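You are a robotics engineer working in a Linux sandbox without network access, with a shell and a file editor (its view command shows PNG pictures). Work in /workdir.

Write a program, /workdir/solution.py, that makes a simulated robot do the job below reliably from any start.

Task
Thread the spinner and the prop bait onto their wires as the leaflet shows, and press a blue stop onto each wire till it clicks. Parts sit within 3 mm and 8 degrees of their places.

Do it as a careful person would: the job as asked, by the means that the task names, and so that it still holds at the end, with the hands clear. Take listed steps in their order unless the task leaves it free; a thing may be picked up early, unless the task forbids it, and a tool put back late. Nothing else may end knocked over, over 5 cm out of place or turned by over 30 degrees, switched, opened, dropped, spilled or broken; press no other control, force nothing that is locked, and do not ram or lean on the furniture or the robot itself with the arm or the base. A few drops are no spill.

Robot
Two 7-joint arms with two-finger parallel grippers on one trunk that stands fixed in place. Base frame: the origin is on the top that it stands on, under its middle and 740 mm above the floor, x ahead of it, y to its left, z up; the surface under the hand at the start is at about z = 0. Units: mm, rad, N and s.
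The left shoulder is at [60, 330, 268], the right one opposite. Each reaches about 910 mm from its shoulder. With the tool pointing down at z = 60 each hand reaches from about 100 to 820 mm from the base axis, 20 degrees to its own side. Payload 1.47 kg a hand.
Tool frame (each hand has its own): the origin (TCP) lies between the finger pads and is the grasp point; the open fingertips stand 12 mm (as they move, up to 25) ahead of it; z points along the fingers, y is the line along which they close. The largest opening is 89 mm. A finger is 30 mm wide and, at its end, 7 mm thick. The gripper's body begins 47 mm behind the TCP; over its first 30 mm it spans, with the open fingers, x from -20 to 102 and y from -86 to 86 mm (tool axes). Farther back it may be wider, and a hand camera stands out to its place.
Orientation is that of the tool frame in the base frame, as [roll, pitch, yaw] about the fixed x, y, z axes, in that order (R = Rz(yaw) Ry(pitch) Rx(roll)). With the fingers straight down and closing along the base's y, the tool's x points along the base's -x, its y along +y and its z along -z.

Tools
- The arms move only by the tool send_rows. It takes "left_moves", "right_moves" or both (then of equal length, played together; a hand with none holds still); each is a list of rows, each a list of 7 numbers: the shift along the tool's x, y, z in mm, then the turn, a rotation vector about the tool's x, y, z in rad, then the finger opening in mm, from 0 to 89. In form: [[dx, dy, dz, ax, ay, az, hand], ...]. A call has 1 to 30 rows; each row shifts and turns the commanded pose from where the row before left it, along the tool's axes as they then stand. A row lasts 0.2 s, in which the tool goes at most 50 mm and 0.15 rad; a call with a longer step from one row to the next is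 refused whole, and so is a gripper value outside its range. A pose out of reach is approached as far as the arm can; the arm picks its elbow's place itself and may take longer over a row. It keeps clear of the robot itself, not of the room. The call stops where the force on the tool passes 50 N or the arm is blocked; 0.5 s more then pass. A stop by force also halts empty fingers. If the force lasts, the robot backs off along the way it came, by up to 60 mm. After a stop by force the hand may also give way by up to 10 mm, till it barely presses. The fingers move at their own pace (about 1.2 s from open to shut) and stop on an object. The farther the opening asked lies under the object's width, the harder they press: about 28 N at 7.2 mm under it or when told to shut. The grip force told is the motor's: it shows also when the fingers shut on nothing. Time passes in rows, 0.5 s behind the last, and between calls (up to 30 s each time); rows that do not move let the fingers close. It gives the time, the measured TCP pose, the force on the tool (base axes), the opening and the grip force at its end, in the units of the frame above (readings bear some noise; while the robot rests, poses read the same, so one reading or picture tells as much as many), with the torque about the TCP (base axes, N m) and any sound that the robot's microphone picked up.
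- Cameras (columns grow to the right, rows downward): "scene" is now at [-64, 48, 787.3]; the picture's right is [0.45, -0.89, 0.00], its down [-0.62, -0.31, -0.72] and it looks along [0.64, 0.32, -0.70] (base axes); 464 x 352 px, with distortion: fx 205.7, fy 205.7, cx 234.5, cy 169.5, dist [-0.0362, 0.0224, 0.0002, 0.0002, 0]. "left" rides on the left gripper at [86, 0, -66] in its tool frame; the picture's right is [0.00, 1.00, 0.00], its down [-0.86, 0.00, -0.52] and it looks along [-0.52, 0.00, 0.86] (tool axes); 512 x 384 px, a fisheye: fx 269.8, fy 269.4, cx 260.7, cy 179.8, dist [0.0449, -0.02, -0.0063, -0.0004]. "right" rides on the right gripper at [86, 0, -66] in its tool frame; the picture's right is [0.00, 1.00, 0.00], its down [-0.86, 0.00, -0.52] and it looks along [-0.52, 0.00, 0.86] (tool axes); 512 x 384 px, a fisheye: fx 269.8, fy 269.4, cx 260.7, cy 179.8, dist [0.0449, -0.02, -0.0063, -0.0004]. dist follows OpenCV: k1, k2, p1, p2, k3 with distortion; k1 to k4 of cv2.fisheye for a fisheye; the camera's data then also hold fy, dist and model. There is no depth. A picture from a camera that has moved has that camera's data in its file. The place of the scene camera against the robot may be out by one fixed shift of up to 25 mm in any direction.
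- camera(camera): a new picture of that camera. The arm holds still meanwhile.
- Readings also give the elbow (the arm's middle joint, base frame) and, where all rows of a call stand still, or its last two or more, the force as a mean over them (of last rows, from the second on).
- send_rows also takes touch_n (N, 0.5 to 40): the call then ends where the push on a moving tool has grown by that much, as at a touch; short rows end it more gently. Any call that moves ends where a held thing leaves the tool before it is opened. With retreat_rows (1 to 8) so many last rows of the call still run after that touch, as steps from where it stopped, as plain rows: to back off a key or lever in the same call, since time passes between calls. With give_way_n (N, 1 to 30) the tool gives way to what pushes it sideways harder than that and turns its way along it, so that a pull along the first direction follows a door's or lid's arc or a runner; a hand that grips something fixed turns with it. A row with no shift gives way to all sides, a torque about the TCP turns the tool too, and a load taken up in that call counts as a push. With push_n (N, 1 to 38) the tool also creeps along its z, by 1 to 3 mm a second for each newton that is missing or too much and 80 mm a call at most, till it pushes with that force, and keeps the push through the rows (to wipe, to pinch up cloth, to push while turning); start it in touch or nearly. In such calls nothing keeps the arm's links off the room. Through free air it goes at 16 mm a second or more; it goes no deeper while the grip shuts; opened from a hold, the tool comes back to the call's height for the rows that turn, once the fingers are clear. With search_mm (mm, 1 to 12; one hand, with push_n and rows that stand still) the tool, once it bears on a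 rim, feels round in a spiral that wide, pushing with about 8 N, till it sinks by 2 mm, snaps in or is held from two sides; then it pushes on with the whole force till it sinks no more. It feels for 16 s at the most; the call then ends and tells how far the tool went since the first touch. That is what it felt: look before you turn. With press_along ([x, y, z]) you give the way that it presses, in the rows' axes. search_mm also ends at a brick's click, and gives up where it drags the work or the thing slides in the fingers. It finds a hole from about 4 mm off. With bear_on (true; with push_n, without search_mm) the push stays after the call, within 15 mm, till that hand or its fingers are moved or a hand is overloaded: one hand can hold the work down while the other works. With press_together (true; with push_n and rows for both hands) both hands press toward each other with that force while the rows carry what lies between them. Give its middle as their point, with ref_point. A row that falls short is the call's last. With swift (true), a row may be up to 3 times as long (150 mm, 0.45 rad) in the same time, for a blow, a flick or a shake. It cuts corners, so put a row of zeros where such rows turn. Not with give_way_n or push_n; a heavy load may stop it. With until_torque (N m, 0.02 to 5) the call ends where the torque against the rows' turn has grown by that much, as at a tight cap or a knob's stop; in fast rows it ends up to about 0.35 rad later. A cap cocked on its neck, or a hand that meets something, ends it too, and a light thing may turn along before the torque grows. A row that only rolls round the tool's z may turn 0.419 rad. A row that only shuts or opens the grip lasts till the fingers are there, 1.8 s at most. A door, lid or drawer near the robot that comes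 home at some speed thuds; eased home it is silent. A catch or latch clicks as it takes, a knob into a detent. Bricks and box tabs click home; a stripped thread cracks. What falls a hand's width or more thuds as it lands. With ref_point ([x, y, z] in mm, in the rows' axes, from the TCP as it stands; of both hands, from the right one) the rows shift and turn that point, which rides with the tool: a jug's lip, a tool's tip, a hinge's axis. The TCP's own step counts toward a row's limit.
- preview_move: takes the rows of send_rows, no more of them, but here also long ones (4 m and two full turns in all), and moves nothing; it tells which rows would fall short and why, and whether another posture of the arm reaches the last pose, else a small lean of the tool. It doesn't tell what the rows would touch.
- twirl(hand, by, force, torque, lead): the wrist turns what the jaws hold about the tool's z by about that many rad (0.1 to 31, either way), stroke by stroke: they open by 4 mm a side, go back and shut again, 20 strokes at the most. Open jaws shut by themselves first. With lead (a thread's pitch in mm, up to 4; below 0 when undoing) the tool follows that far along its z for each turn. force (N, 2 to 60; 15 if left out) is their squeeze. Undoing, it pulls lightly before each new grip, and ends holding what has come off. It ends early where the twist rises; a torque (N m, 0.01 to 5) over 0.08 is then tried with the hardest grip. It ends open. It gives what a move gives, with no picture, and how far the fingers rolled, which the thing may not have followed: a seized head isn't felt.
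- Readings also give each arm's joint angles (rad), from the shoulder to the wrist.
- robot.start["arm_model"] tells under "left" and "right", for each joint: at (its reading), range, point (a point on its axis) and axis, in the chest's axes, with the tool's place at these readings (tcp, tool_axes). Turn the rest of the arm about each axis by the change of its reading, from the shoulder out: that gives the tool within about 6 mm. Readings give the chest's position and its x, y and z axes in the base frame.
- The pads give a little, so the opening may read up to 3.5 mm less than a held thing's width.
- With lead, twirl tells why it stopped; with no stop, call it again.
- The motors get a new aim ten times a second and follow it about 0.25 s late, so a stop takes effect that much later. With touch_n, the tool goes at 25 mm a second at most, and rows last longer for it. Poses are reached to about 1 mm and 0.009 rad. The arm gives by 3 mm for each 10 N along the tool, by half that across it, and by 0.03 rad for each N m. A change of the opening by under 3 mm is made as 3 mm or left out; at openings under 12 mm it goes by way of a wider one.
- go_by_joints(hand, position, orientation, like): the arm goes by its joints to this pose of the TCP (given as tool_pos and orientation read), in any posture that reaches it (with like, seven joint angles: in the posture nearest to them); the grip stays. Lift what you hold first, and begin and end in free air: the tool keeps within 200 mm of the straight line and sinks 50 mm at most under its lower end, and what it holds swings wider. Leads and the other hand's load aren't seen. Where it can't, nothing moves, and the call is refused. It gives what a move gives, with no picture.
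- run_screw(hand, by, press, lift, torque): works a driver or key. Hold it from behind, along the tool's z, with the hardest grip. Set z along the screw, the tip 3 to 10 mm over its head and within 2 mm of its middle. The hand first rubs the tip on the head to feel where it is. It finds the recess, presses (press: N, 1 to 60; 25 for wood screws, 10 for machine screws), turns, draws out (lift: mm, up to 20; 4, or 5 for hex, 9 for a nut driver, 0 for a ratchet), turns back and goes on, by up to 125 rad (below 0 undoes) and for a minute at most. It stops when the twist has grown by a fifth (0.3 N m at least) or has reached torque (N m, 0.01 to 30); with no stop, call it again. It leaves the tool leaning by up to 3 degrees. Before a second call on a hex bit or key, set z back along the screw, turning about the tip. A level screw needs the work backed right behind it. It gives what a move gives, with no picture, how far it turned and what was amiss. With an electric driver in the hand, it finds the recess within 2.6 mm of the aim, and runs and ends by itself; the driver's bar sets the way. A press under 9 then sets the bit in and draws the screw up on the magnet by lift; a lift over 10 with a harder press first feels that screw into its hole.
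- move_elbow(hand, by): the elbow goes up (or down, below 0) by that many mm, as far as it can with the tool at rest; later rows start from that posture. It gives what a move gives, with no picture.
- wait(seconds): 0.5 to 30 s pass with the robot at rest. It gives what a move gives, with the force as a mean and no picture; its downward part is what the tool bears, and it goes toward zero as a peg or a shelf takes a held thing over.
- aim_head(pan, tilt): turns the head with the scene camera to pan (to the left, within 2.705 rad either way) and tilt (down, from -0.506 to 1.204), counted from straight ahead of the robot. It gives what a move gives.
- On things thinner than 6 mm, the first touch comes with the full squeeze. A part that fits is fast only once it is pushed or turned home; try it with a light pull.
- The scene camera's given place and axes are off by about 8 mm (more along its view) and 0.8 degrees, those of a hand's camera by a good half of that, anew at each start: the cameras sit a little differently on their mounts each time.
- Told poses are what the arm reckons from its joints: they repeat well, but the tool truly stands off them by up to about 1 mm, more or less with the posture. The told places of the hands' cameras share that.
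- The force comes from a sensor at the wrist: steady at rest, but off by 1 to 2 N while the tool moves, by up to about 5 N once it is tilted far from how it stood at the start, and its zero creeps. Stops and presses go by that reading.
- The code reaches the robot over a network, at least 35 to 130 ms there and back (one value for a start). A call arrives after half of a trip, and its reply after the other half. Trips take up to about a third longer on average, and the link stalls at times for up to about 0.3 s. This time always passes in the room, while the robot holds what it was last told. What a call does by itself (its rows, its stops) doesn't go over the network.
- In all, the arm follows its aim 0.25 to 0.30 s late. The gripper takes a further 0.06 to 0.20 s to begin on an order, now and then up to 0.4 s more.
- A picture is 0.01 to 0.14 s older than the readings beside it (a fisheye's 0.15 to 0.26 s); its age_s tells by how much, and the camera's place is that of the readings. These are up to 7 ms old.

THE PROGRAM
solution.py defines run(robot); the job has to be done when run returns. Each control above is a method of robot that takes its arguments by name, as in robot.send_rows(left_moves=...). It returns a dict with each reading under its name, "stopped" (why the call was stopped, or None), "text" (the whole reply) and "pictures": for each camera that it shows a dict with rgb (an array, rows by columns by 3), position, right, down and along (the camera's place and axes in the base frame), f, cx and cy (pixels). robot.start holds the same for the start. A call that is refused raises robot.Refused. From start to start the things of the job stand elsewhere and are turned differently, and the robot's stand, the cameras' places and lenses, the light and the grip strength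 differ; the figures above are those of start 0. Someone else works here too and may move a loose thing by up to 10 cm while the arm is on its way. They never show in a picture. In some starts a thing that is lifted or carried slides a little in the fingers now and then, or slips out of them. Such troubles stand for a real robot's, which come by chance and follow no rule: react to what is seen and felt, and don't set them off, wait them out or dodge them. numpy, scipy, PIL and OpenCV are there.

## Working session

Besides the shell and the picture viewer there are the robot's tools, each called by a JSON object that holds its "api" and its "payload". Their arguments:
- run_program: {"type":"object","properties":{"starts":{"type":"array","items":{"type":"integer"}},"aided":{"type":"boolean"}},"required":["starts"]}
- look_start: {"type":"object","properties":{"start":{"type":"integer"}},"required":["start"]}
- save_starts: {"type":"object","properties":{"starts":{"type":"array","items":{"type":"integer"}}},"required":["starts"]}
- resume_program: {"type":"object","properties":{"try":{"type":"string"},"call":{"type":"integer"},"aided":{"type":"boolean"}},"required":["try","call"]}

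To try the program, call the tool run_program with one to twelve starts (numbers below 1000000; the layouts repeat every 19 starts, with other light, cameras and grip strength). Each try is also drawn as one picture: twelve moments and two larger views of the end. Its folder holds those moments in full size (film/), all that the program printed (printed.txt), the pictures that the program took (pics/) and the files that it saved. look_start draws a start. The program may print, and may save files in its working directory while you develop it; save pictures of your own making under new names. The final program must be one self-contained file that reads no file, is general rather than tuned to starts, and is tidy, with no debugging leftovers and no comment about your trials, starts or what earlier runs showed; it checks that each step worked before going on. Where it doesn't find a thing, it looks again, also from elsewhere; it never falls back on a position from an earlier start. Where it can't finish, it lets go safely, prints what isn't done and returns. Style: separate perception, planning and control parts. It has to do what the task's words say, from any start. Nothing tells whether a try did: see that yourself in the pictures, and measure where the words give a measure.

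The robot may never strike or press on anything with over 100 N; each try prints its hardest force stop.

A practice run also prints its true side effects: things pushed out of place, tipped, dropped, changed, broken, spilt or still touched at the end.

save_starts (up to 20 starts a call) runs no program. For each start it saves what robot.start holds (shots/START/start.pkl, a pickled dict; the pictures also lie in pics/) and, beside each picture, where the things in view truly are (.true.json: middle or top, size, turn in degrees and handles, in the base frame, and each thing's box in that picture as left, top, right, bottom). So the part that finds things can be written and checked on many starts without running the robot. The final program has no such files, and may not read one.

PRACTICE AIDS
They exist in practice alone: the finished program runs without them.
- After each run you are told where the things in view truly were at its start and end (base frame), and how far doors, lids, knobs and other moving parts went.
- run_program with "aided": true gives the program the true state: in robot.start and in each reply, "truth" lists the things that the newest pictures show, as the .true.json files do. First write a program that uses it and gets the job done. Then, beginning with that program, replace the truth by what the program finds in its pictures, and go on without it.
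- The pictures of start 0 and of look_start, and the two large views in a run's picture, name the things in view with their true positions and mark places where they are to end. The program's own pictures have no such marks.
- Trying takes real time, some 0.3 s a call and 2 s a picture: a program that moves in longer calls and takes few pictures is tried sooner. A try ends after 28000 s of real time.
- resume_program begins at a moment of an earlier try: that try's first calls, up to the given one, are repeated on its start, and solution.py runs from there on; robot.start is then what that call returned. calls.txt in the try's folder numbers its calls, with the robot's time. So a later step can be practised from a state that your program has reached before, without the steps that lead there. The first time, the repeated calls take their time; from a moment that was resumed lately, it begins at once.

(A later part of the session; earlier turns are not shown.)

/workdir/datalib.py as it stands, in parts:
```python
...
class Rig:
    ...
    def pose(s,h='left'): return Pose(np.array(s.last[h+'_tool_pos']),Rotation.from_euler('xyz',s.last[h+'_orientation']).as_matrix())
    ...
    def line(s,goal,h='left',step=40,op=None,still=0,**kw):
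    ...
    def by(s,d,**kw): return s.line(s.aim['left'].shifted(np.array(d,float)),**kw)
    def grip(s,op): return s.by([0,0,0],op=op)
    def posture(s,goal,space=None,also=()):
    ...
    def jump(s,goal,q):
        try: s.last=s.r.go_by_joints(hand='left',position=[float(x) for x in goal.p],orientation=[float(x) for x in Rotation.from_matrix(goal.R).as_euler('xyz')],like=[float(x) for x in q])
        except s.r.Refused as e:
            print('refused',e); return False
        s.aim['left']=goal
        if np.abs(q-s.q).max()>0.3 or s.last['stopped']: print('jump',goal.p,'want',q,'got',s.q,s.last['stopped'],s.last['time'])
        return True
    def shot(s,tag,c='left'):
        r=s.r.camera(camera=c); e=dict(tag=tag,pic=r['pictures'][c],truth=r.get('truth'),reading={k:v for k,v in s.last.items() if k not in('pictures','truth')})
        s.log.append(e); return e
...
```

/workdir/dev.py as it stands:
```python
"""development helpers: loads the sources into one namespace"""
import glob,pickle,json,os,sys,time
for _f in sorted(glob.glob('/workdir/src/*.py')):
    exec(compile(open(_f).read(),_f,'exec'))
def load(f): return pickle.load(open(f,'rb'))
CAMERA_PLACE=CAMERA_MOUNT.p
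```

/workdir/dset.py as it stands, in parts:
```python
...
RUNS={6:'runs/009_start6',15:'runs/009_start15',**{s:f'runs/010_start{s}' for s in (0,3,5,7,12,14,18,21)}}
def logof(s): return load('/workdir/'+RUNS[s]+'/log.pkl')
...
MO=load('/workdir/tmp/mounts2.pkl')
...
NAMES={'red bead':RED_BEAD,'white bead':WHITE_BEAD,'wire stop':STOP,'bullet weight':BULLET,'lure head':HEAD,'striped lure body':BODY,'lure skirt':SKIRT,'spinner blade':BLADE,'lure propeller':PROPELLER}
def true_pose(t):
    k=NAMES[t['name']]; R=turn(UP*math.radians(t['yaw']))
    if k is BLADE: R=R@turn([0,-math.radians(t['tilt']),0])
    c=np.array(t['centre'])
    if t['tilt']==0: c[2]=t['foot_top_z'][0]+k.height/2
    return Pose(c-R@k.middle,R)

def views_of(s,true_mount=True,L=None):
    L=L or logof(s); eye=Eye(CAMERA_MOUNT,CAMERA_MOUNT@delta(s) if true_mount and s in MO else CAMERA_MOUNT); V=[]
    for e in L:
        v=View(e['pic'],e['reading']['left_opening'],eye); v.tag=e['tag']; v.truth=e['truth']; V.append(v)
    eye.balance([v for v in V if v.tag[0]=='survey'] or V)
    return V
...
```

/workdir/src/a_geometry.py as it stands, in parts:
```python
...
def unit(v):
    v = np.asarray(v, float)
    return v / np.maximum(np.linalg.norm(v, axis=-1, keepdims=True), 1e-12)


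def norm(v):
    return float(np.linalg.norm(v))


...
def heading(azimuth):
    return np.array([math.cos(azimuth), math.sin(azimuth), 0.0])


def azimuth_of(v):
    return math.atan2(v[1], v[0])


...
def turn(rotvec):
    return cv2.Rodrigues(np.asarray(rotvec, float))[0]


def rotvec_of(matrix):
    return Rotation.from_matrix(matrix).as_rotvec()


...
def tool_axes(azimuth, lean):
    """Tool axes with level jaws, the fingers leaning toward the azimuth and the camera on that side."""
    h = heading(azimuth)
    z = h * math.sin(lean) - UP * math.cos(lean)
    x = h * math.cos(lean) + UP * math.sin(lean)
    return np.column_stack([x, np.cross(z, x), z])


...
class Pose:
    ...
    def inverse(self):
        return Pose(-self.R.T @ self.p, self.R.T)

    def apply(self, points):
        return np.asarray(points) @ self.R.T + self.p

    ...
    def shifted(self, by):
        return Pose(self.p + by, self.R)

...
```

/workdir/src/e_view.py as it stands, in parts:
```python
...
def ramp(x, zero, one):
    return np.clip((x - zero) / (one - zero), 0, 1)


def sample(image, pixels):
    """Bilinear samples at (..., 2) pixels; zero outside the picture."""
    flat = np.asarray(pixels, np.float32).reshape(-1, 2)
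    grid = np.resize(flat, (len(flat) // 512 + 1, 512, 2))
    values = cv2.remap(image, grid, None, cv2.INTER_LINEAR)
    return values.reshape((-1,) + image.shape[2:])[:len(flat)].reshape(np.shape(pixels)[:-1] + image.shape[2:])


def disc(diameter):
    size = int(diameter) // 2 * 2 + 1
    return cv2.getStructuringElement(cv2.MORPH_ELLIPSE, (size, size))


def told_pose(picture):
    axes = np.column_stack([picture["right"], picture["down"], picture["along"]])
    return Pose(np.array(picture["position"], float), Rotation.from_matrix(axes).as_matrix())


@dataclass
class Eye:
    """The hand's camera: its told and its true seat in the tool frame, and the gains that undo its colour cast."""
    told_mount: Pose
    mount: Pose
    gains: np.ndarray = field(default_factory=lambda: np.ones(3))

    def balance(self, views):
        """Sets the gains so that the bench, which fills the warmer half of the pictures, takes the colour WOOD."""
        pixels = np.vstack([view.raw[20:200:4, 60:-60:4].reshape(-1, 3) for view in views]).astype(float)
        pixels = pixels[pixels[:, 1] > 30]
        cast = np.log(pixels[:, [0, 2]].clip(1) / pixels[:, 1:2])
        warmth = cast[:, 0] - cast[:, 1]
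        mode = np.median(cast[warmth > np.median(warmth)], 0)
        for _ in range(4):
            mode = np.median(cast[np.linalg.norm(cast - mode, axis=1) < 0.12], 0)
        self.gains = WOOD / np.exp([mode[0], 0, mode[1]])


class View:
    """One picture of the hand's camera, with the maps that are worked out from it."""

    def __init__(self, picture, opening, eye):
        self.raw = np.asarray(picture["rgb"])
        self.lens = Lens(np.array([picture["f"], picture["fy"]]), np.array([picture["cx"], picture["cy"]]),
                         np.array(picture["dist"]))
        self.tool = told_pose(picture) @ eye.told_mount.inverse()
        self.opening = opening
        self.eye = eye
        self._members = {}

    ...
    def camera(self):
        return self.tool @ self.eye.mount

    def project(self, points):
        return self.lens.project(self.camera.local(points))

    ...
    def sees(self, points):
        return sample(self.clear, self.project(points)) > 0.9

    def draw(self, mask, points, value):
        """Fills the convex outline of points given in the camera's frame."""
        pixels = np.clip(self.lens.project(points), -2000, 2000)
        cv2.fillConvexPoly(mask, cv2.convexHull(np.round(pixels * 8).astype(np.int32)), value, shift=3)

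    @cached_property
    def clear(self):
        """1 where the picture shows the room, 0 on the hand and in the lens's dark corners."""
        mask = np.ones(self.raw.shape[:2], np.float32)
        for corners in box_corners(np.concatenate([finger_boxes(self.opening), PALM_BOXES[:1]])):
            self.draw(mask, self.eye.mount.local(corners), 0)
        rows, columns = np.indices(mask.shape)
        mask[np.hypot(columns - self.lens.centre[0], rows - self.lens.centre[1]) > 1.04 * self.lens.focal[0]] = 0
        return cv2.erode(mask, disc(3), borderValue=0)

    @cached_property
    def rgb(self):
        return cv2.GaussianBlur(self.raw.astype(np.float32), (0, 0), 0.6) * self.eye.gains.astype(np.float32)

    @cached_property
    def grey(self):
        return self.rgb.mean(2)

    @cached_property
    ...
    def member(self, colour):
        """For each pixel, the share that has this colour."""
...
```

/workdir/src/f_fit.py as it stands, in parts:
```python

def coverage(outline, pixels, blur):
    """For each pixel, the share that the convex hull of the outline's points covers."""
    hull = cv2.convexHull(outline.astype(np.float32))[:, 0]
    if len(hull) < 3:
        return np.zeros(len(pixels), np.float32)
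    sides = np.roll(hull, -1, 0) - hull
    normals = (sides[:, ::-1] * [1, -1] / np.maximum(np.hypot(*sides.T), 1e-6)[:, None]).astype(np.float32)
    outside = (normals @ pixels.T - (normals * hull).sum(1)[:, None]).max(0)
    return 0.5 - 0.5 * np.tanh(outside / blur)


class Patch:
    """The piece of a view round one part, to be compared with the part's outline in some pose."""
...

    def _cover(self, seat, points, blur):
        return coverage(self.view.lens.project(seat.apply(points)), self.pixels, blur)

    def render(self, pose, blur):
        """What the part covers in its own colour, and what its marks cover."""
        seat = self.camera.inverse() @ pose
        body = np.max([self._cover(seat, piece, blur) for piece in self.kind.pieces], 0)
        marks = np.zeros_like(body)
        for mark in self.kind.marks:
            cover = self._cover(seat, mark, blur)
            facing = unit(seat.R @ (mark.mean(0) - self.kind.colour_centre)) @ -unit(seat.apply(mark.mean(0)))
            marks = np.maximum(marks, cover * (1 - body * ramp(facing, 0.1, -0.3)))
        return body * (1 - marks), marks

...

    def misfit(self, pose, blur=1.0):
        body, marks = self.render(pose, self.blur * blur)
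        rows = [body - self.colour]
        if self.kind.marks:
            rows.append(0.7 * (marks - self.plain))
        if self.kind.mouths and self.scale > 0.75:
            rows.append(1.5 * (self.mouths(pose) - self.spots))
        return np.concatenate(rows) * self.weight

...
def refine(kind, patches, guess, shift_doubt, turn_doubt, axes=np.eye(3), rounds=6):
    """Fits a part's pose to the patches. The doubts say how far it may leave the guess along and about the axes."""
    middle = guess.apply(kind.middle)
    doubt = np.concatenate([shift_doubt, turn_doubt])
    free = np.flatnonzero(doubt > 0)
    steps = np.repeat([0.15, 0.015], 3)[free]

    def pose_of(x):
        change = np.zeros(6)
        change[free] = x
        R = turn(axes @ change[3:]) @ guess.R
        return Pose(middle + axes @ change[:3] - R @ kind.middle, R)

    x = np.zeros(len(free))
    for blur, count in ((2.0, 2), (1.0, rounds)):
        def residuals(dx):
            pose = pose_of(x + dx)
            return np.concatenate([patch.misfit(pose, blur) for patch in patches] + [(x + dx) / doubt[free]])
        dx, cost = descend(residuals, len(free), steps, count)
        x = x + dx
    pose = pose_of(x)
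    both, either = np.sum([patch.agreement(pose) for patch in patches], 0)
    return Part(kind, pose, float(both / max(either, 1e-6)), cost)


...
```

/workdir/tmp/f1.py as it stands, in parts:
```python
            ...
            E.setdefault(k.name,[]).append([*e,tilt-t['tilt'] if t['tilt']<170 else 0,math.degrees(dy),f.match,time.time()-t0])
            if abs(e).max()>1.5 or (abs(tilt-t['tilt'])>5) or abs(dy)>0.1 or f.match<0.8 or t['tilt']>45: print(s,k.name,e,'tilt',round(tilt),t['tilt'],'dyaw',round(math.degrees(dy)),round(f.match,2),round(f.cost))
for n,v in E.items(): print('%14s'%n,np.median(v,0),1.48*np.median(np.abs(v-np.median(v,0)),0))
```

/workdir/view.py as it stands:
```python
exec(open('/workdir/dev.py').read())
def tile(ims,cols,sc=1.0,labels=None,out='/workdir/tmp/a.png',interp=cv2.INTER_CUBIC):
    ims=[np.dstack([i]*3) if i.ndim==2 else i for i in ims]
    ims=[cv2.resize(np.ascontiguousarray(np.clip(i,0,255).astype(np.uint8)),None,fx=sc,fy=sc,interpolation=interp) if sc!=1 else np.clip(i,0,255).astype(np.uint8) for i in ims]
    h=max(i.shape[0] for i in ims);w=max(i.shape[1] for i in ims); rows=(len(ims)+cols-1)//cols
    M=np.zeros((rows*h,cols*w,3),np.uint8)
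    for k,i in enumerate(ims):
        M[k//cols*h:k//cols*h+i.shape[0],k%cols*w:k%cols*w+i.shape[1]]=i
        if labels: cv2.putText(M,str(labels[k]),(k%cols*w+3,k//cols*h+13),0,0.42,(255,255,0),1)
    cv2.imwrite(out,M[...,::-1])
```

```bash
cd /workdir && python - <<'EOF'
s=open('src/f_fit.py').read()
s=s.replace('''def coverage(outline, pixels, blur):
    """For each pixel, the share that the convex hull of the outline's points covers."""''','''def coverage(outline, pixels, blur, swell=0.0):
    """For each pixel, the share that the convex hull of the outline's points covers, swollen by so many pixels."""''')
s=s.replace("return 0.5 - 0.5 * np.tanh(outside / blur)","return 0.5 - 0.5 * np.tanh((outside - float(swell)) / blur)")
s=s.replace('''    def _cover(self, seat, points, blur):
        return coverage(self.view.lens.project(seat.apply(points)), self.pixels, blur)

    def render(self, pose, blur):''','''    def _cover(self, seat, points, blur, swell=0.0):
        return coverage(self.view.lens.project(seat.apply(points)), self.pixels, blur, swell)

    def render(self, pose, blur, swell=0.0):''')
s=s.replace("self._cover(seat, piece, blur) for piece","self._cover(seat, piece, blur, swell) for piece")
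s=s.replace('''    def misfit(self, pose, blur=1.0):
        body, marks = self.render(pose, self.blur * blur)''','''    def misfit(self, pose, blur=1.0, swell=0.0):
        body, marks = self.render(pose, self.blur * blur, swell)''')
s=s.replace('''    doubt = np.concatenate([shift_doubt, turn_doubt])
    free = np.flatnonzero(doubt > 0)
    steps = np.repeat([0.15, 0.015], 3)[free]

    def pose_of(x):
        change = np.zeros(6)
        change[free] = x
        R = turn(axes @ change[3:]) @ guess.R''','''    doubt = np.concatenate([shift_doubt, turn_doubt, [SWELL_DOUBT]])
    free = np.flatnonzero(doubt > 0)
    steps = np.repeat([0.15, 0.015, 0.15], [3, 3, 1])[free]

    def pose_of(x):
        change = np.zeros(7)
        change[free] = x
        R = turn(axes @ change[3:6]) @ guess.R''')
s=s.replace("return np.concatenate([patch.misfit(pose, blur) for patch in patches] + [(x + dx) / doubt[free]])","misfits = [patch.misfit(pose, blur, (x + dx)[-1]) for patch in patches]\n            return np.concatenate(misfits + [(x + dx) / doubt[free]])")
s=s.replace("\n\ndef coverage","\n\nSWELL_DOUBT = 0.8      # pixels by which blur and light may swell or shrink an outline\n\n\ndef coverage",1)
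open('src/f_fit.py','w').write(s)
EOF
sed -i 's/abs(e).max()>1.5/abs(e).max()>3/; s/f.match<0.8/f.match<0.65/' tmp/f1.py; python tmp/f1.py
```

```text
6 skirt [0.786 0.579 6.943] tilt 0 0 dyaw 0 0.67 179
6 red bead [-0.876 -1.008 -4.155] tilt 1 0 dyaw 0 0.82 23
6 white bead [ -0.816  -1.736 -10.047] tilt 2 0 dyaw 0 0.77 40
6 propeller [ 0.391 -0.972 -5.022] tilt 1 0 dyaw -1 0.83 61
6 white bead [-0.038 -0.724  2.496] tilt 89 93 dyaw 0 0.87 40
6 striped body [-0.434 -2.056  0.415] tilt 88 83 dyaw 0 0.93 670
6 head [ 0.653 -1.815  3.94 ] tilt 1 0 dyaw 1 0.86 114
6 stop [-0.406 -1.576 -3.069] tilt 1 0 dyaw 0 0.91 12
15 bullet weight [-0.287  0.324 -5.131] tilt 0 0 dyaw 0 0.82 27
15 white bead [0.33  1.435 5.948] tilt 1 0 dyaw 0 0.91 36
15 red bead [-0.176  1.778 -5.973] tilt 1 0 dyaw 0 0.82 66
15 head [ 0.02   2.839 -4.992] tilt 2 0 dyaw -1 0.89 92
15 stop [-0.335  1.814  4.017] tilt 2 0 dyaw 0 0.92 11
0 skirt [ 0.379 -0.052  0.038] tilt 1 0 dyaw 0 0.64 65
0 bullet weight [ 0.11   0.63  -4.145] tilt 0 0 dyaw 0 0.86 43
0 red bead [-0.043  0.762 -3.005] tilt 1 0 dyaw 0 0.87 42
0 propeller [-0.179  0.867 -3.584] tilt 1 0 dyaw 0 0.81 44
3 red bead [-1.026  1.611 -5.243] tilt 0 0 dyaw 0 0.83 70
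3 spinner blade [-0.097  0.046 -3.934] tilt 20 18 dyaw 1 0.86 69
3 white bead [-0.066 -0.487 -4.779] tilt 1 0 dyaw 0 0.85 21
3 red bead [-0.627  0.358 -0.999] tilt 0 180 dyaw 0 0.91 34
3 stop [ 1.161  0.689 -3.35 ] tilt 2 0 dyaw 0 0.88 20
3 stop [-0.393 -1.198 -4.253] tilt 1 0 dyaw 0 0.9 7
5 skirt [ 1.546 -1.719 -3.98 ] tilt 1 0 dyaw 0 0.7 41
5 bullet weight [ 1.329 -1.093 -6.155] tilt 0 0 dyaw 0 0.87 55
5 red bead [-0.621 -1.578 -7.599] tilt 0 0 dyaw 0 0.85 39
5 spinner blade [ 0.547 -1.101 -8.664] tilt 27 23 dyaw -1 0.91 89
5 white bead [-0.056  1.278 -7.815] tilt 1 0 dyaw 0 0.75 83
5 propeller [ 1.218  1.683 -9.929] tilt 2 0 dyaw -1 0.8 45
5 white bead [ 0.574 -0.524 -3.46 ] tilt 1 0 dyaw 0 0.88 45
5 striped body [ 1.014 -1.409 -9.894] tilt 1 0 dyaw 0 0.89 60
5 red bead [  1.044  -0.613 -11.889] tilt 1 0 dyaw 0 0.85 39
5 propeller [ 0.543  1.96  -3.4  ] tilt 2 0 dyaw -1 0.85 54
7 red bead [ 0.221  2.09  -6.324] tilt 1 0 dyaw 0 0.85 49
7 propeller [ 1.046  0.626 -5.683] tilt 2 0 dyaw 0 0.82 69
7 stop [0.44  1.144 3.016] tilt 1 0 dyaw 0 0.87 26
12 white bead [ 0.831  0.582 -4.125] tilt 2 0 dyaw 0 0.89 39
12 white bead [ 0.007  1.055 -1.447] tilt 91 93 dyaw 0 0.92 8
12 stop [ 0.737  0.983 -6.891] tilt 91 90 dyaw 0 0.88 27
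14 skirt [ 0.256 -0.36  -6.164] tilt 0 0 dyaw 0 0.72 49
14 bullet weight [-0.379 -1.001 -5.7  ] tilt 1 0 dyaw 0 0.86 51
14 white bead [-0.09  -0.343 -4.649] tilt 3 0 dyaw 0 0.85 116
14 white bead [ 0.386  0.03  -7.005] tilt 2 0 dyaw 0 0.83 17
14 red bead [ 0.672 -0.28  -4.684] tilt 1 0 dyaw 0 0.84 80
14 head [-0.588  1.291 -1.965] tilt 2 0 dyaw 80 0.91 66
14 stop [-0.848 -0.275  3.743] tilt 1 0 dyaw 0 0.9 21
18 bullet weight [ 0.309 -0.938 -5.007] tilt 1 0 dyaw 0 0.69 93
18 red bead [-0.286  0.318 -6.367] tilt 1 0 dyaw 0 0.83 24
18 white bead [-0.49   1.061 -4.147] tilt 2 0 dyaw 0 0.93 14
18 white bead [-0.46   0.259 -4.864] tilt 1 0 dyaw 0 0.79 72
21 bullet weight [ 1.551 -0.032 -6.383] tilt 0 0 dyaw 0 0.87 34
21 spinner blade [ 1.466 -0.577 -7.621] tilt 28 23 dyaw -1 0.88 107
21 white bead [ 0.766 -1.228 -6.101] tilt 1 0 dyaw 0 0.9 26
21 striped body [ 0.781 -1.085 -4.21 ] tilt 3 0 dyaw 0 0.91 53
21 head [ 1.041  0.102 -6.113] tilt 1 0 dyaw 0 0.94 57
21 propeller [ 1.434  0.631 -1.19 ] tilt 6 0 dyaw 0 0.84 73
21 stop [0.979 2.11  6.412] tilt 2 0 dyaw 0 0.9 15
21 stop [ 0.8   -0.286 -7.023] tilt 1 0 dyaw 0 0.91 15
         skirt [0.379 0.541 0.444 0.579 0.    0.691 0.131] [0.603 0.564 1.932 0.209 0.    0.03  0.004]
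 bullet weight [ 0.309 -0.032 -5.007  0.402  0.     0.864  0.17 ] [0.882 1.072 1.699 0.225 0.    0.014 0.005]
      red bead [-0.097  0.729 -2.41   0.934  0.     0.873  0.115] [0.817 0.758 3.957 0.617 0.    0.053 0.006]
 spinner blade [ 0.209  0.044 -0.992 -1.374 -0.644  0.876  0.264] [0.522 1.227 1.416 1.847 1.158 0.029 0.004]
    white bead [-0.066  0.368 -3.46   1.503  0.     0.862  0.102] [0.587 1.025 3.84  0.794 0.    0.063 0.003]
     propeller [ 0.397  0.628 -1.907  1.65  -0.6    0.854  0.198] [0.683 0.772 1.879 1.114 0.394 0.02  0.007]
  striped body [ 0.514  0.176 -1.779  2.352  0.     0.918  0.155] [1.037 1.478 2.735 1.056 0.    0.014 0.005]
          head [-0.095  0.629 -1.817  1.694  0.385  0.913  0.269] [0.729 0.78  4.7   0.493 1.183 0.02  0.016]
          stop [0.182 0.597 0.462 1.508 0.    0.906 0.124] [0.851 1.29  3.779 0.618 0.    0.014 0.008]
```

```bash
cd /workdir && cat > tmp/f2.py <<'EOF'
exec(open('/workdir/dset.py').read())
rng=np.random.default_rng(0); E=[]
for s in RUNS:
    L=logof(s); V=views_of(s,L=L); row=[]
    for i,(a,b) in enumerate(zip(V,V[1:])):
        if a.tag[0]=='near' and b.tag[0]=='top':
            t=min([t for t in b.truth if t['name']==b.tag[1]],key=lambda t:norm(np.array(t['centre'])-b.tag[2]))
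            if norm(np.array(t['centre'])-b.tag[2])>2 or t['tilt']>5: continue
            k=NAMES[t['name']]; T=true_pose(t); c=T.apply(k.middle); es=[]
            if k.winged or k is SKIRT: continue
            for v in (a,b):
                f=refine(k,[Patch(v,k,c)],T,(10,10,0),(0,0,0)); h=heading(azimuth_of(v.tool.R[:,0])); e=f.middle-c; es.append(e@h)
            dp=np.array(L[i+1]['pic']['position'])-(Pose(np.array(L[i+1]['reading']['left_tool_pos']),Rotation.from_euler('xyz',L[i+1]['reading']['left_orientation']).as_matrix())@CAMERA_MOUNT).p
            row.append([L[i]['pic']['age_s'],L[i+1]['pic']['age_s'],es[0],es[1],es[1]-es[0],dp@h])
    print(s,np.mean(row,0),np.std(row,0)); E+=row
print(np.corrcoef(np.array(E).T)[4])
EOF
python tmp/f2.py
```

```text
6 [ 0.193  0.19  -0.852 -0.24   0.613  0.181] [0.008 0.007 0.923 1.259 1.188 0.403]
15 [ 0.221  0.225 -0.466 -0.316  0.15  -0.153] [0.009 0.008 1.63  0.962 1.162 0.267]
0 [ 0.23   0.219 -0.293 -0.165  0.129 -0.027] [0.007 0.009 0.464 0.408 0.609 0.377]
3 [ 0.243  0.236 -0.653  0.136  0.789  0.059] [0.012 0.009 0.376 0.459 0.483 0.226]
5 [ 0.204  0.202 -0.348  1.006  1.353  1.287] [0.006 0.007 0.672 0.524 0.885 0.189]
7 [0.235 0.231 0.34  0.394 0.055 0.2  ] [0.01  0.011 1.027 1.065 0.804 0.396]
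12 [0.198 0.209 0.429 0.49  0.061 0.228] [0.006 0.008 1.235 0.808 0.625 0.403]
14 [ 0.196  0.199 -0.892 -0.3    0.591 -0.105] [0.011 0.012 0.732 0.719 0.902 0.12 ]
18 [ 0.182  0.179 -1.265 -0.476  0.789  0.061] [0.011 0.009 0.842 0.356 0.684 0.47 ]
21 [ 0.212  0.213 -0.516  0.065  0.581  0.591] [0.009 0.008 0.765 0.823 1.163 0.322]
[-0.205 -0.315 -0.611  0.378  1.     0.332]
```

```bash
cd /workdir && cat > solution.py <<'EOF'
exec(open('/workdir/datalib.py').read())
def run(robot):
    r=Rig(robot); K=r.K
    r.line(Pose(np.array([330,-200,350.]),r.pose('right').R),'right')
    r.line(r.pose().shifted(UP*(330-r.pose().p[2])))
    R=tool_axes(0.3,math.radians(46)); g=Pose(np.array([480,480,260.]),R); q,c=r.posture(g); r.jump(g,q); r.grip(30)
    r.line(g.shifted(-UP*170))
    def shift(a,b):
        f=lambda e:e['pic']['rgb'][20:180,100:420].astype(np.float32).mean(2)
        return np.round(cv2.phaseCorrelate(f(a),f(b),cv2.createHanningWindow((320,160),cv2.CV_32F))[0],2)
    for still,sg in ((0,1),(1,-1),(2,1),(3,-1),(0,1),(4,-1)):
        r.by(heading(0.3)*45*sg-UP*15*sg,still=still); p0=r.pose().p; t0=r.last['time']
        a=r.shot(('a',)); r.last=robot.wait(seconds=1.5); b=r.shot(('b',))
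        print(still,'reading-final',p0-r.pose().p,'told',np.array(a['pic']['position'])-b['pic']['position'],'px',shift(a,b),'aim',r.pose().p-r.aim['left'].p)
    print(list(r.last['pictures'].keys()) if r.last.get('pictures') else 'no pics')
    r.by([0,0,5]); print(list(r.last['pictures'].keys()) if r.last.get('pictures') else 'no pics')
    for d in (0.3,0.3,0.3,0.3,0.3,-0.3,-0.3,-0.3,-0.3,-0.3):
        r.by([0,d,0],still=2); print(r.pose().p-r.aim['left'].p,end=' ')
    print((r.pose().inverse()@told_pose(r.shot(('c',))['pic'])).p)
EOF
```

```text
(no output)
```

{"api": "run_program", "payload": {"starts": [5], "aided": true}}

```text
start 5: the program ran to its end; ended at 45 s after 41 calls; force stops 0; side effects: none; picture: runs/017_start5/film.png
truly, at the start (base frame, mm): wire holder middle [590.0, 292.0, 88.0], turned -32.0 degrees; lure skirt middle [569.0, 438.0, 21.0], turned -130.0 degrees; bullet weight middle [541.0, 517.0, 14.0], turned 86.0 degrees; red bead middle [322.0, 199.0, 7.0], turned 114.0 degrees; spinner blade middle [750.0, 478.0, 18.0], turned -80.0 degrees; white bead middle [460.0, 334.0, 7.0], turned -92.0 degrees; lure propeller middle [415.0, 250.0, 26.0], turned -135.0 degrees; white bead middle [712.0, 300.0, 7.0], turned -74.0 degrees; striped lure body middle [470.0, 383.0, 24.0], turned 38.0 degrees; red bead middle [736.0, 432.0, 24.0], turned -62.0 degrees; lure head middle [844.0, 425.0, 13.0], turned 56.0 degrees; lure propeller middle [460.0, 205.0, 26.0], turned -135.0 degrees; wire stop middle [638.0, 628.0, 19.0], turned -116.0 degrees; wire stop middle [476.0, 73.0, 7.0], turned -7.0 degrees; lure parts board middle [438.0, 226.0, 14.0], turned -135.0 degrees; blue t-shirt middle [241.0,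 24.0, 30.0], its own corners (two of the hem, then the upper outer ends) [[345.0, 79.0, 3.0], [204.0, 67.0, 2.0], [205.0, 47.0, 14.0], [321.0, -2.0, 1.0]], the middle of its top edge [176.0, -1.0, 5.0], 19% lying open
truly, at the end (base frame, mm): wire holder middle [590.0, 292.0, 88.0], turned -32.0 degrees; lure skirt middle [569.0, 438.0, 21.0], turned -130.0 degrees; bullet weight middle [541.0, 517.0, 14.0], turned 86.0 degrees; red bead middle [322.0, 199.0, 7.0], turned 114.0 degrees; spinner blade middle [750.0, 478.0, 18.0], turned -80.0 degrees; white bead middle [460.0, 334.0, 7.0], turned -92.0 degrees; lure propeller middle [415.0, 250.0, 26.0], turned -135.0 degrees; white bead middle [712.0, 300.0, 7.0], turned -74.0 degrees; striped lure body middle [470.0, 383.0, 24.0], turned 38.0 degrees; red bead middle [736.0, 432.0, 24.0], turned -62.0 degrees; lure head middle [844.0, 425.0, 13.0], turned 56.0 degrees; lure propeller middle [460.0, 205.0, 26.0], turned -135.0 degrees; wire stop middle [638.0, 628.0, 19.0], turned -116.0 degrees; wire stop middle [476.0, 73.0, 7.0], turned -7.0 degrees; lure parts board middle [681.0, 519.0, 21.0], turned -129.0 degrees; lure parts board middle [438.0, 226.0, 14.0], turned -135.0 degrees
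0 reading-final [ 0.2 -0.1  0. ] told [ 0.1 -0.1  0. ] px [ 0.68 -0.52] aim [-0.49 -0.3  -0.7 ]
1 reading-final [ 0.   0.2 -0.2] told [0.  0.1 0.1] px [-0.13 -0.02] aim [0.  0.1 0.2]
2 reading-final [0.  0.1 0. ] told [0.1 0.1 0. ] px [-0.01 -0.07] aim [-0.19 -0.6  -0.5 ]
3 reading-final [0. 0. 0.] told [-0.1 -0.1  0. ] px [-0.12 -0.09] aim [-0.1 -0.4 -0.1]
0 reading-final [0.3 0.  0. ] told [0.4 0.1 0.1] px [-0.04 -0.14] aim [-0.59 -0.3  -0.6 ]
4 reading-final [0.  0.  0.1] told [0.1 0.  0.1] px [ 0.04 -0.03] aim [-0.7 -0.3 -0.3]
no pics
no pics
[-0.4 -0.3 -0.5] [-0.4 -0.6 -0.5] [ 0.2  0.4 -0.5] [ 0.2  0.1 -0.4] [ 0.2 -0.2 -0.5] [ 0.2  0.1 -0.5] [ 0.2  0.4 -0.5] [-0.5 -0.7 -0.4] [-0.4 -0.3 -0.4] [-0.4  0.  -0.4] [ 85.52   0.07 -63.27]
```

```bash
cd /workdir && cat > tmp/f3.py <<'EOF'
exec(open('/workdir/dset.py').read())
def tp(r): return Pose(np.array(r['left_tool_pos']),Rotation.from_euler('xyz',r['left_orientation']).as_matrix())
for s in RUNS:
    L=logof(s); M=np.array([[*(m:=CAMERA_MOUNT.inverse()@tp(e['reading']).inverse()@told_pose(e['pic'])).p,*rotvec_of(m.R)*1000] for e in L])
    d=load(f'shots/{s%19}/start.pkl'); m=CAMERA_MOUNT.inverse()@tp(d).inverse()@told_pose(d['pictures']['left'])
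    print(s,np.median(M,0),M.std(0),'start',m.p,rotvec_of(m.R)*1000)
print(d['pictures']['left']['right'],d['left_orientation'])
EOF
python tmp/f3.py; cat tmp/cal1.py
```

```text
6 [ 0.186 -0.009  0.062 -0.382  0.438 -1.43 ] [0.296 0.401 0.248 0.89  0.699 0.711] start [-0.605  0.028 -0.043] [ 1.875 -0.634 -2.388]
15 [-0.221  0.064 -0.094  0.537 -0.105 -0.341] [0.376 0.266 0.255 0.605 0.741 0.807] start [0.575 0.42  0.079] [-0.278 -0.142 -0.717]
0 [-0.416  0.002 -0.096  0.467  0.521 -0.728] [0.355 0.288 0.349 1.082 0.746 1.037] start [ 0.642  0.181 -0.299] [ 0.219 -1.177 -0.365]
3 [-0.158  0.067  0.001  0.093 -0.122 -0.307] [0.336 0.289 0.262 0.646 0.627 0.822] start [ 0.022  0.215 -0.162] [0.305 0.618 0.684]
5 [-0.175 -0.51   3.21   1.299  1.155  0.133] [0.311 0.226 0.176 1.171 0.854 0.801] start [0.248 0.64  3.331] [-0.751 -1.563 -0.479]
7 [-0.098 -0.244  0.132  0.974 -1.688 -0.973] [0.295 0.31  0.228 1.264 0.878 0.884] start [-0.09   0.35   0.387] [-0.863  2.535  0.26 ]
12 [-0.375 -0.339 -0.104  1.125 -1.278 -0.069] [0.296 0.373 0.197 1.186 0.697 0.976] start [ 0.423  0.575 -0.179] [-0.998  2.513  0.13 ]
14 [-0.206  0.092  0.027  1.12   0.812  0.975] [0.29  0.257 0.305 1.146 0.87  0.962] start [ 0.435 -0.011  0.402] [-0.364 -1.182  1.514]
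18 [ 0.355  0.076 -0.08   0.096 -1.851  0.511] [0.289 0.361 0.236 1.801 1.056 0.82 ] start [-0.355  0.129 -0.215] [0.079 1.108 1.457]
21 [ 0.175 -0.443 -0.056  0.384 -0.635 -0.013] [0.335 0.31  0.28  0.98  0.686 0.829] start [-0.042 -0.042 -0.318] [-0.142  0.416  0.692]
[-0.     1.     0.002] [3.14, 0.0, -3.141]
exec(open('/workdir/dset.py').read())
def toolpose(r): return Pose(np.array(r['left_tool_pos']),Rotation.from_euler('xyz',r['left_orientation']).as_matrix())
out={}
for s in RUNS:
    L=logof(s); obs=[]
    M=[toolpose(e['reading']).inverse()@cam(e['pic'])[1] for e in L]
    mp=np.mean([m.p for m in M],0); mr=Rotation.from_matrix([m.R for m in M]).mean().as_matrix()
    for e in L[3:]:
        l,P=cam(e['pic']); im=e['pic']['rgb'].astype(float)
        for t in e['truth']:
            if t['name'] not in('red bead','wire stop') or t['tilt']>5: continue
            c=np.array(t['centre']); c[2]=t['foot_top_z'][0]+7; loc=P.local(c)
            if loc[2]<0.65*norm(loc): continue
            uv=l.project(loc); rad=7.5*270/norm(loc); n=int(rad+8+1800/norm(loc))
            x,y=np.round(uv).astype(int)
            if x<n or y<n or x+n>=512 or y+n>=384: continue
            w=im[y-n:y+n+1,x-n:x+n+1]; w=w/np.median(w.reshape(-1,3),0)
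            f=(w[...,0]-w[...,1])/(w.sum(-1)+.3) if t['name']=='red bead' else (w[...,2]-w[...,0])/(w.sum(-1)+.3)
            f=cv2.resize(f,None,fx=4,fy=4,interpolation=cv2.INTER_CUBIC); m=ndimage.binary_fill_holes(f>0.42*np.percentile(f,99)); lab,k=ndimage.label(m)
            if not k or np.percentile(f,99)<0.2: continue
            i=np.argmax(np.bincount(lab.ravel())[1:])+1; yy,xx=np.nonzero(lab==i); area=len(xx)/16/(math.pi*rad*rad)
            ev=np.linalg.eigvalsh(np.cov(xx,yy))
            if not 0.55<area<1.3 or ev[1]/ev[0]>1.5: continue
            obs.append((P,np.array([(xx.mean()+.5)/4-.5+x-n,(yy.mean()+.5)/4-.5+y-n]),(t['name'],tuple(c)),norm(loc)))
    keys=sorted({o[2] for o in obs})
    def res(x,fs=True):
        D=Pose(x[:3],turn(x[3:6]/1000)); ll=Lens(l.focal*(1+x[6]/1000),l.centre,l.dist); X=x[7:].reshape(-1,3)
        r=[(ll.project((o[0]@D).local(np.array(o[2][1])+X[keys.index(o[2])]))-o[1])/math.hypot(.15,.3*270/o[3]) for o in obs]
        return np.concatenate([np.ravel(r),(X/[.5,.5,.3]).ravel(),[x[6]/(10 if fs else .01)]])
    for fs in (True,False):
        f=least_squares(res,np.zeros(7+3*len(keys)),loss='soft_l1',args=(fs,)); sd=np.sqrt(np.diag(np.linalg.inv(f.jac.T@f.jac)))
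        print(s,len(obs),np.round(f.x[:7],1),'sd',np.round(sd[:7],1),'mad',np.median(np.abs(f.fun[:2*len(obs)])).round(2), '' if fs else (mp,rotvec_of(mr)))
    out[s]=(f.x[:6],mp,mr)
pickle.dump(out,open('/workdir/tmp/mounts.pkl','wb'))
```

```bash
cd /workdir && python - <<'EOF'
s=open('src/e_view.py').read()
s=s.replace('''def told_pose(picture):
    axes = np.column_stack([picture["right"], picture["down"], picture["along"]])
    return Pose(np.array(picture["position"], float), Rotation.from_matrix(axes).as_matrix())


''','')
s=s.replace('''    """The hand's camera: its told and its true seat in the tool frame, and the gains that undo its colour cast."""
    told_mount: Pose
    mount: Pose
''','''    """The hand's camera: its seat in the tool frame, and the gains that undo its colour cast."""
    mount: Pose = CAMERA_MOUNT
''')
s=s.replace("def __init__(self, picture, opening, eye):","def __init__(self, picture, tool, opening, eye):")
s=s.replace("self.tool = told_pose(picture) @ eye.told_mount.inverse()","self.tool = tool")
s=s.replace('''    def draw(self, mask, points, value):
        """Fills the convex outline of points given in the camera's frame."""
        pixels = np.clip(self.lens.project(points), -2000, 2000)
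        cv2.fillConvexPoly(mask, cv2.convexHull(np.round(pixels * 8).astype(np.int32)), value, shift=3)
''','''    def shadow(self, faces):
        """1 on the pixels that show any of these flat faces, each given by its corners."""
        mask = np.zeros(self.raw.shape[:2], np.float32)
        for corners in faces:
            rim = np.vstack([np.linspace(a, b, 24) for a, b in zip(corners, np.roll(corners, -1, 0))])
            cv2.fillPoly(mask, [np.round(self.project(rim) * 8).astype(np.int32)], 1, shift=3)
        return mask
''')
s=s.replace('''            self.draw(mask, self.eye.mount.local(corners), 0)
''','''            pixels = self.lens.project(self.eye.mount.local(corners))
            cv2.fillConvexPoly(mask, cv2.convexHull(np.round(pixels * 8).astype(np.int32)), 0, shift=3)
''')
s=s.replace('''    @cached_property
    def warmth(self):''','''    @cached_property
    def light(self):
        return np.log(self.grey + 8)

    @cached_property
    def ink(self):
        """Thin dark marks."""
        return ramp(cv2.morphologyEx(self.light, cv2.MORPH_BLACKHAT, disc(7)), 0.08, 0.4)

    @cached_property
    def warmth(self):''')
open('src/e_view.py','w').write(s)
s=open('dset.py').read()
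s=s[:s.index('def views_of')]+'''def told_pose(picture):
    axes = np.column_stack([picture["right"], picture["down"], picture["along"]])
    return Pose(np.array(picture["position"], float), Rotation.from_matrix(axes).as_matrix())
def tp(r): return Pose(np.array(r['left_tool_pos']),Rotation.from_euler('xyz',r['left_orientation']).as_matrix())
MO1=load('/workdir/tmp/mounts.pkl')
def views_of(s,true_mount=True,L=None):
    L=L or logof(s); M=[tp(e['reading']).inverse()@told_pose(e['pic']) for e in L]
    told=Pose(np.median([m.p for m in M],0),Rotation.from_matrix([m.R for m in M]).mean().as_matrix())
    x=MO1[s][0] if s==5 else MO.get(s)
    eye=Eye(told@Pose(x[:3],turn(x[3:]/1000)) if true_mount and x is not None else CAMERA_MOUNT); V=[]
    for e in L:
        v=View(e['pic'],told_pose(e['pic'])@told.inverse(),e['reading']['left_opening'],eye); v.tag=e['tag']; v.truth=e['truth']; V.append(v)
    eye.balance([v for v in V if v.tag[0]=='survey'] or V)
    return V
def crop(im,c,r):
    return cv2.getRectSubPix(im.astype(np.float32),(2*r,2*r),(float(c[0]),float(c[1])))
def things(V):
    th={}
    for v in V:
        for t in v.truth or []:
            if not any(o['name']==t['name'] and norm(np.array(o['centre'])-t['centre'])<5 for o in th.values()): th[len(th)]=t
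    return list(th.values())
'''
open('dset.py','w').write(s)
EOF
cat > src/g_plan.py <<'EOF'


def flat_pose(place, yaw):
    return Pose(np.array([place[0], place[1], 0.0]), turn(UP * yaw))


def rim_boxes(half_length, half_width, inner, outer):
    """Four boxes that frame a rectangle, from so far outside its edge to so far."""
    a, b = half_length, half_width
    return [(-a, a, b + inner, b + outer), (-a, a, -b - outer, -b - inner),
            (a + inner, a + outer, -b, b), (-a - outer, -a - inner, -b, b)]


class Plan:
    """The bench seen from straight above, put together from views, on a square grid."""

    def __init__(self, views, centre, half_size, cell):
        self.views, self.cell = views, cell
        ticks = np.arange(-half_size, half_size + cell / 2, cell)
        self.places = np.stack(np.meshgrid(ticks + centre[0], ticks + centre[1]), -1)

    def layer(self, image_of, z):
        """The mean, over the views that show it, of some map of theirs at the level z."""
        points = np.dstack([self.places, np.full(self.places.shape[:2], z)])
        total, weight = 0.0, 1e-3
        for view in self.views:
            pixels = view.project(points)
            steepness = unit(view.camera.p - points)[..., 2]
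            share = (sample(view.clear, pixels) > 0.9) * ramp(steepness, 0.45, 0.9)
            total, weight = total + share * sample(image_of(view).astype(np.float32), pixels), weight + share
        return (total / weight).astype(np.float32)

    def _stencil(self, terms, yaw):
        reach = max(math.hypot(max(abs(box[0]), abs(box[1])), max(abs(box[2]), abs(box[3])))
                    for _, boxes in terms for box in boxes)
        ticks = np.arange(-math.ceil(reach / self.cell), math.ceil(reach / self.cell) + 1) * self.cell
        x, y = np.moveaxis(np.stack(np.meshgrid(ticks, ticks), -1) @ turn(UP * yaw)[:2, :2], -1, 0)
        stencil = np.zeros(x.shape, np.float32)
        for weight, boxes in terms:
            inside = np.any([(x >= a) & (x < b) & (y >= c) & (y < d) for a, b, c, d in boxes], 0)
            stencil += weight * inside / inside.sum()
        return stencil

    def placements(self, pattern, yaws, count=1, apart=0.0):
        """The best places of a pattern as (score, pose). It lists layers, each with weighted sets of boxes."""
        best, best_yaw = np.full(self.places.shape[:2], -np.inf), np.zeros(self.places.shape[:2])
        for yaw in yaws:
            score = sum(cv2.filter2D(layer, -1, self._stencil(terms, yaw), borderType=cv2.BORDER_CONSTANT)
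                        for layer, terms in pattern)
            best_yaw[score > best] = yaw
            best = np.maximum(best, score)
        found = []
        for _ in range(count):
            cell = np.unravel_index(np.argmax(best), best.shape)
            pose = flat_pose(self.places[cell], best_yaw[cell])
            found.append((float(best[cell]), pose))
            local = np.abs((self.places - pose.p[:2]) @ pose.R[:2, :2])
            best[(local < apart).all(-1)] = -np.inf
        return found
EOF
cat > tmp/p1.py <<'EOF'
exec(open('/workdir/dset.py').read())
ims=[]
for s in (3,6,18):
    V=[v for v in views_of(s) if v.tag[0]=='survey']; P=Plan(V,(630,370),440,2.0)
    hp=lambda v: np.clip(v.light-cv2.GaussianBlur(v.light,(0,0),6),-.08,.08)*(1-cv2.dilate(v.member('plain'),disc(5)))
    ims+=[P.layer(lambda v:v.member('plain'),14)*255,P.layer(hp,12)*1600+128,P.layer(lambda v:v.ink*v.member('plain'),0)*800,P.layer(lambda v:v.member('blue'),40)*255]
    if s==3: print([(t['name'],t['centre'],t.get('size'),t.get('yaw')) for t in things(V) if t['name'] not in NAMES])
tile(ims,4,0.9)
EOF
python tmp/p1.py
```

```text
[('wire holder', [568.0, 380.0, 88.0], [180.0, 80.0, 176.0], 171.0), ('lure parts board', [723.0, 479.0, 21.0], [125.0, 250.0, 42.0], -135.0), ('lure parts board', [399.0, 252.0, 14.0], [125.0, 250.0, 28.0], -122.0), ('thumb nut', [794.0, 684.0, 20.0], [26.0, 26.0, 15.0], -135.0), ('long spacer', [917.0, 562.0, 37.0], [15.0, 15.0, 50.0], -135.0), ('leaflet', [777.0, 163.0, 133.0], [420.0, 193.0, 265.0], -135.0), ('blue t-shirt', [241.0, 24.0, 30.0], None, None)]
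```

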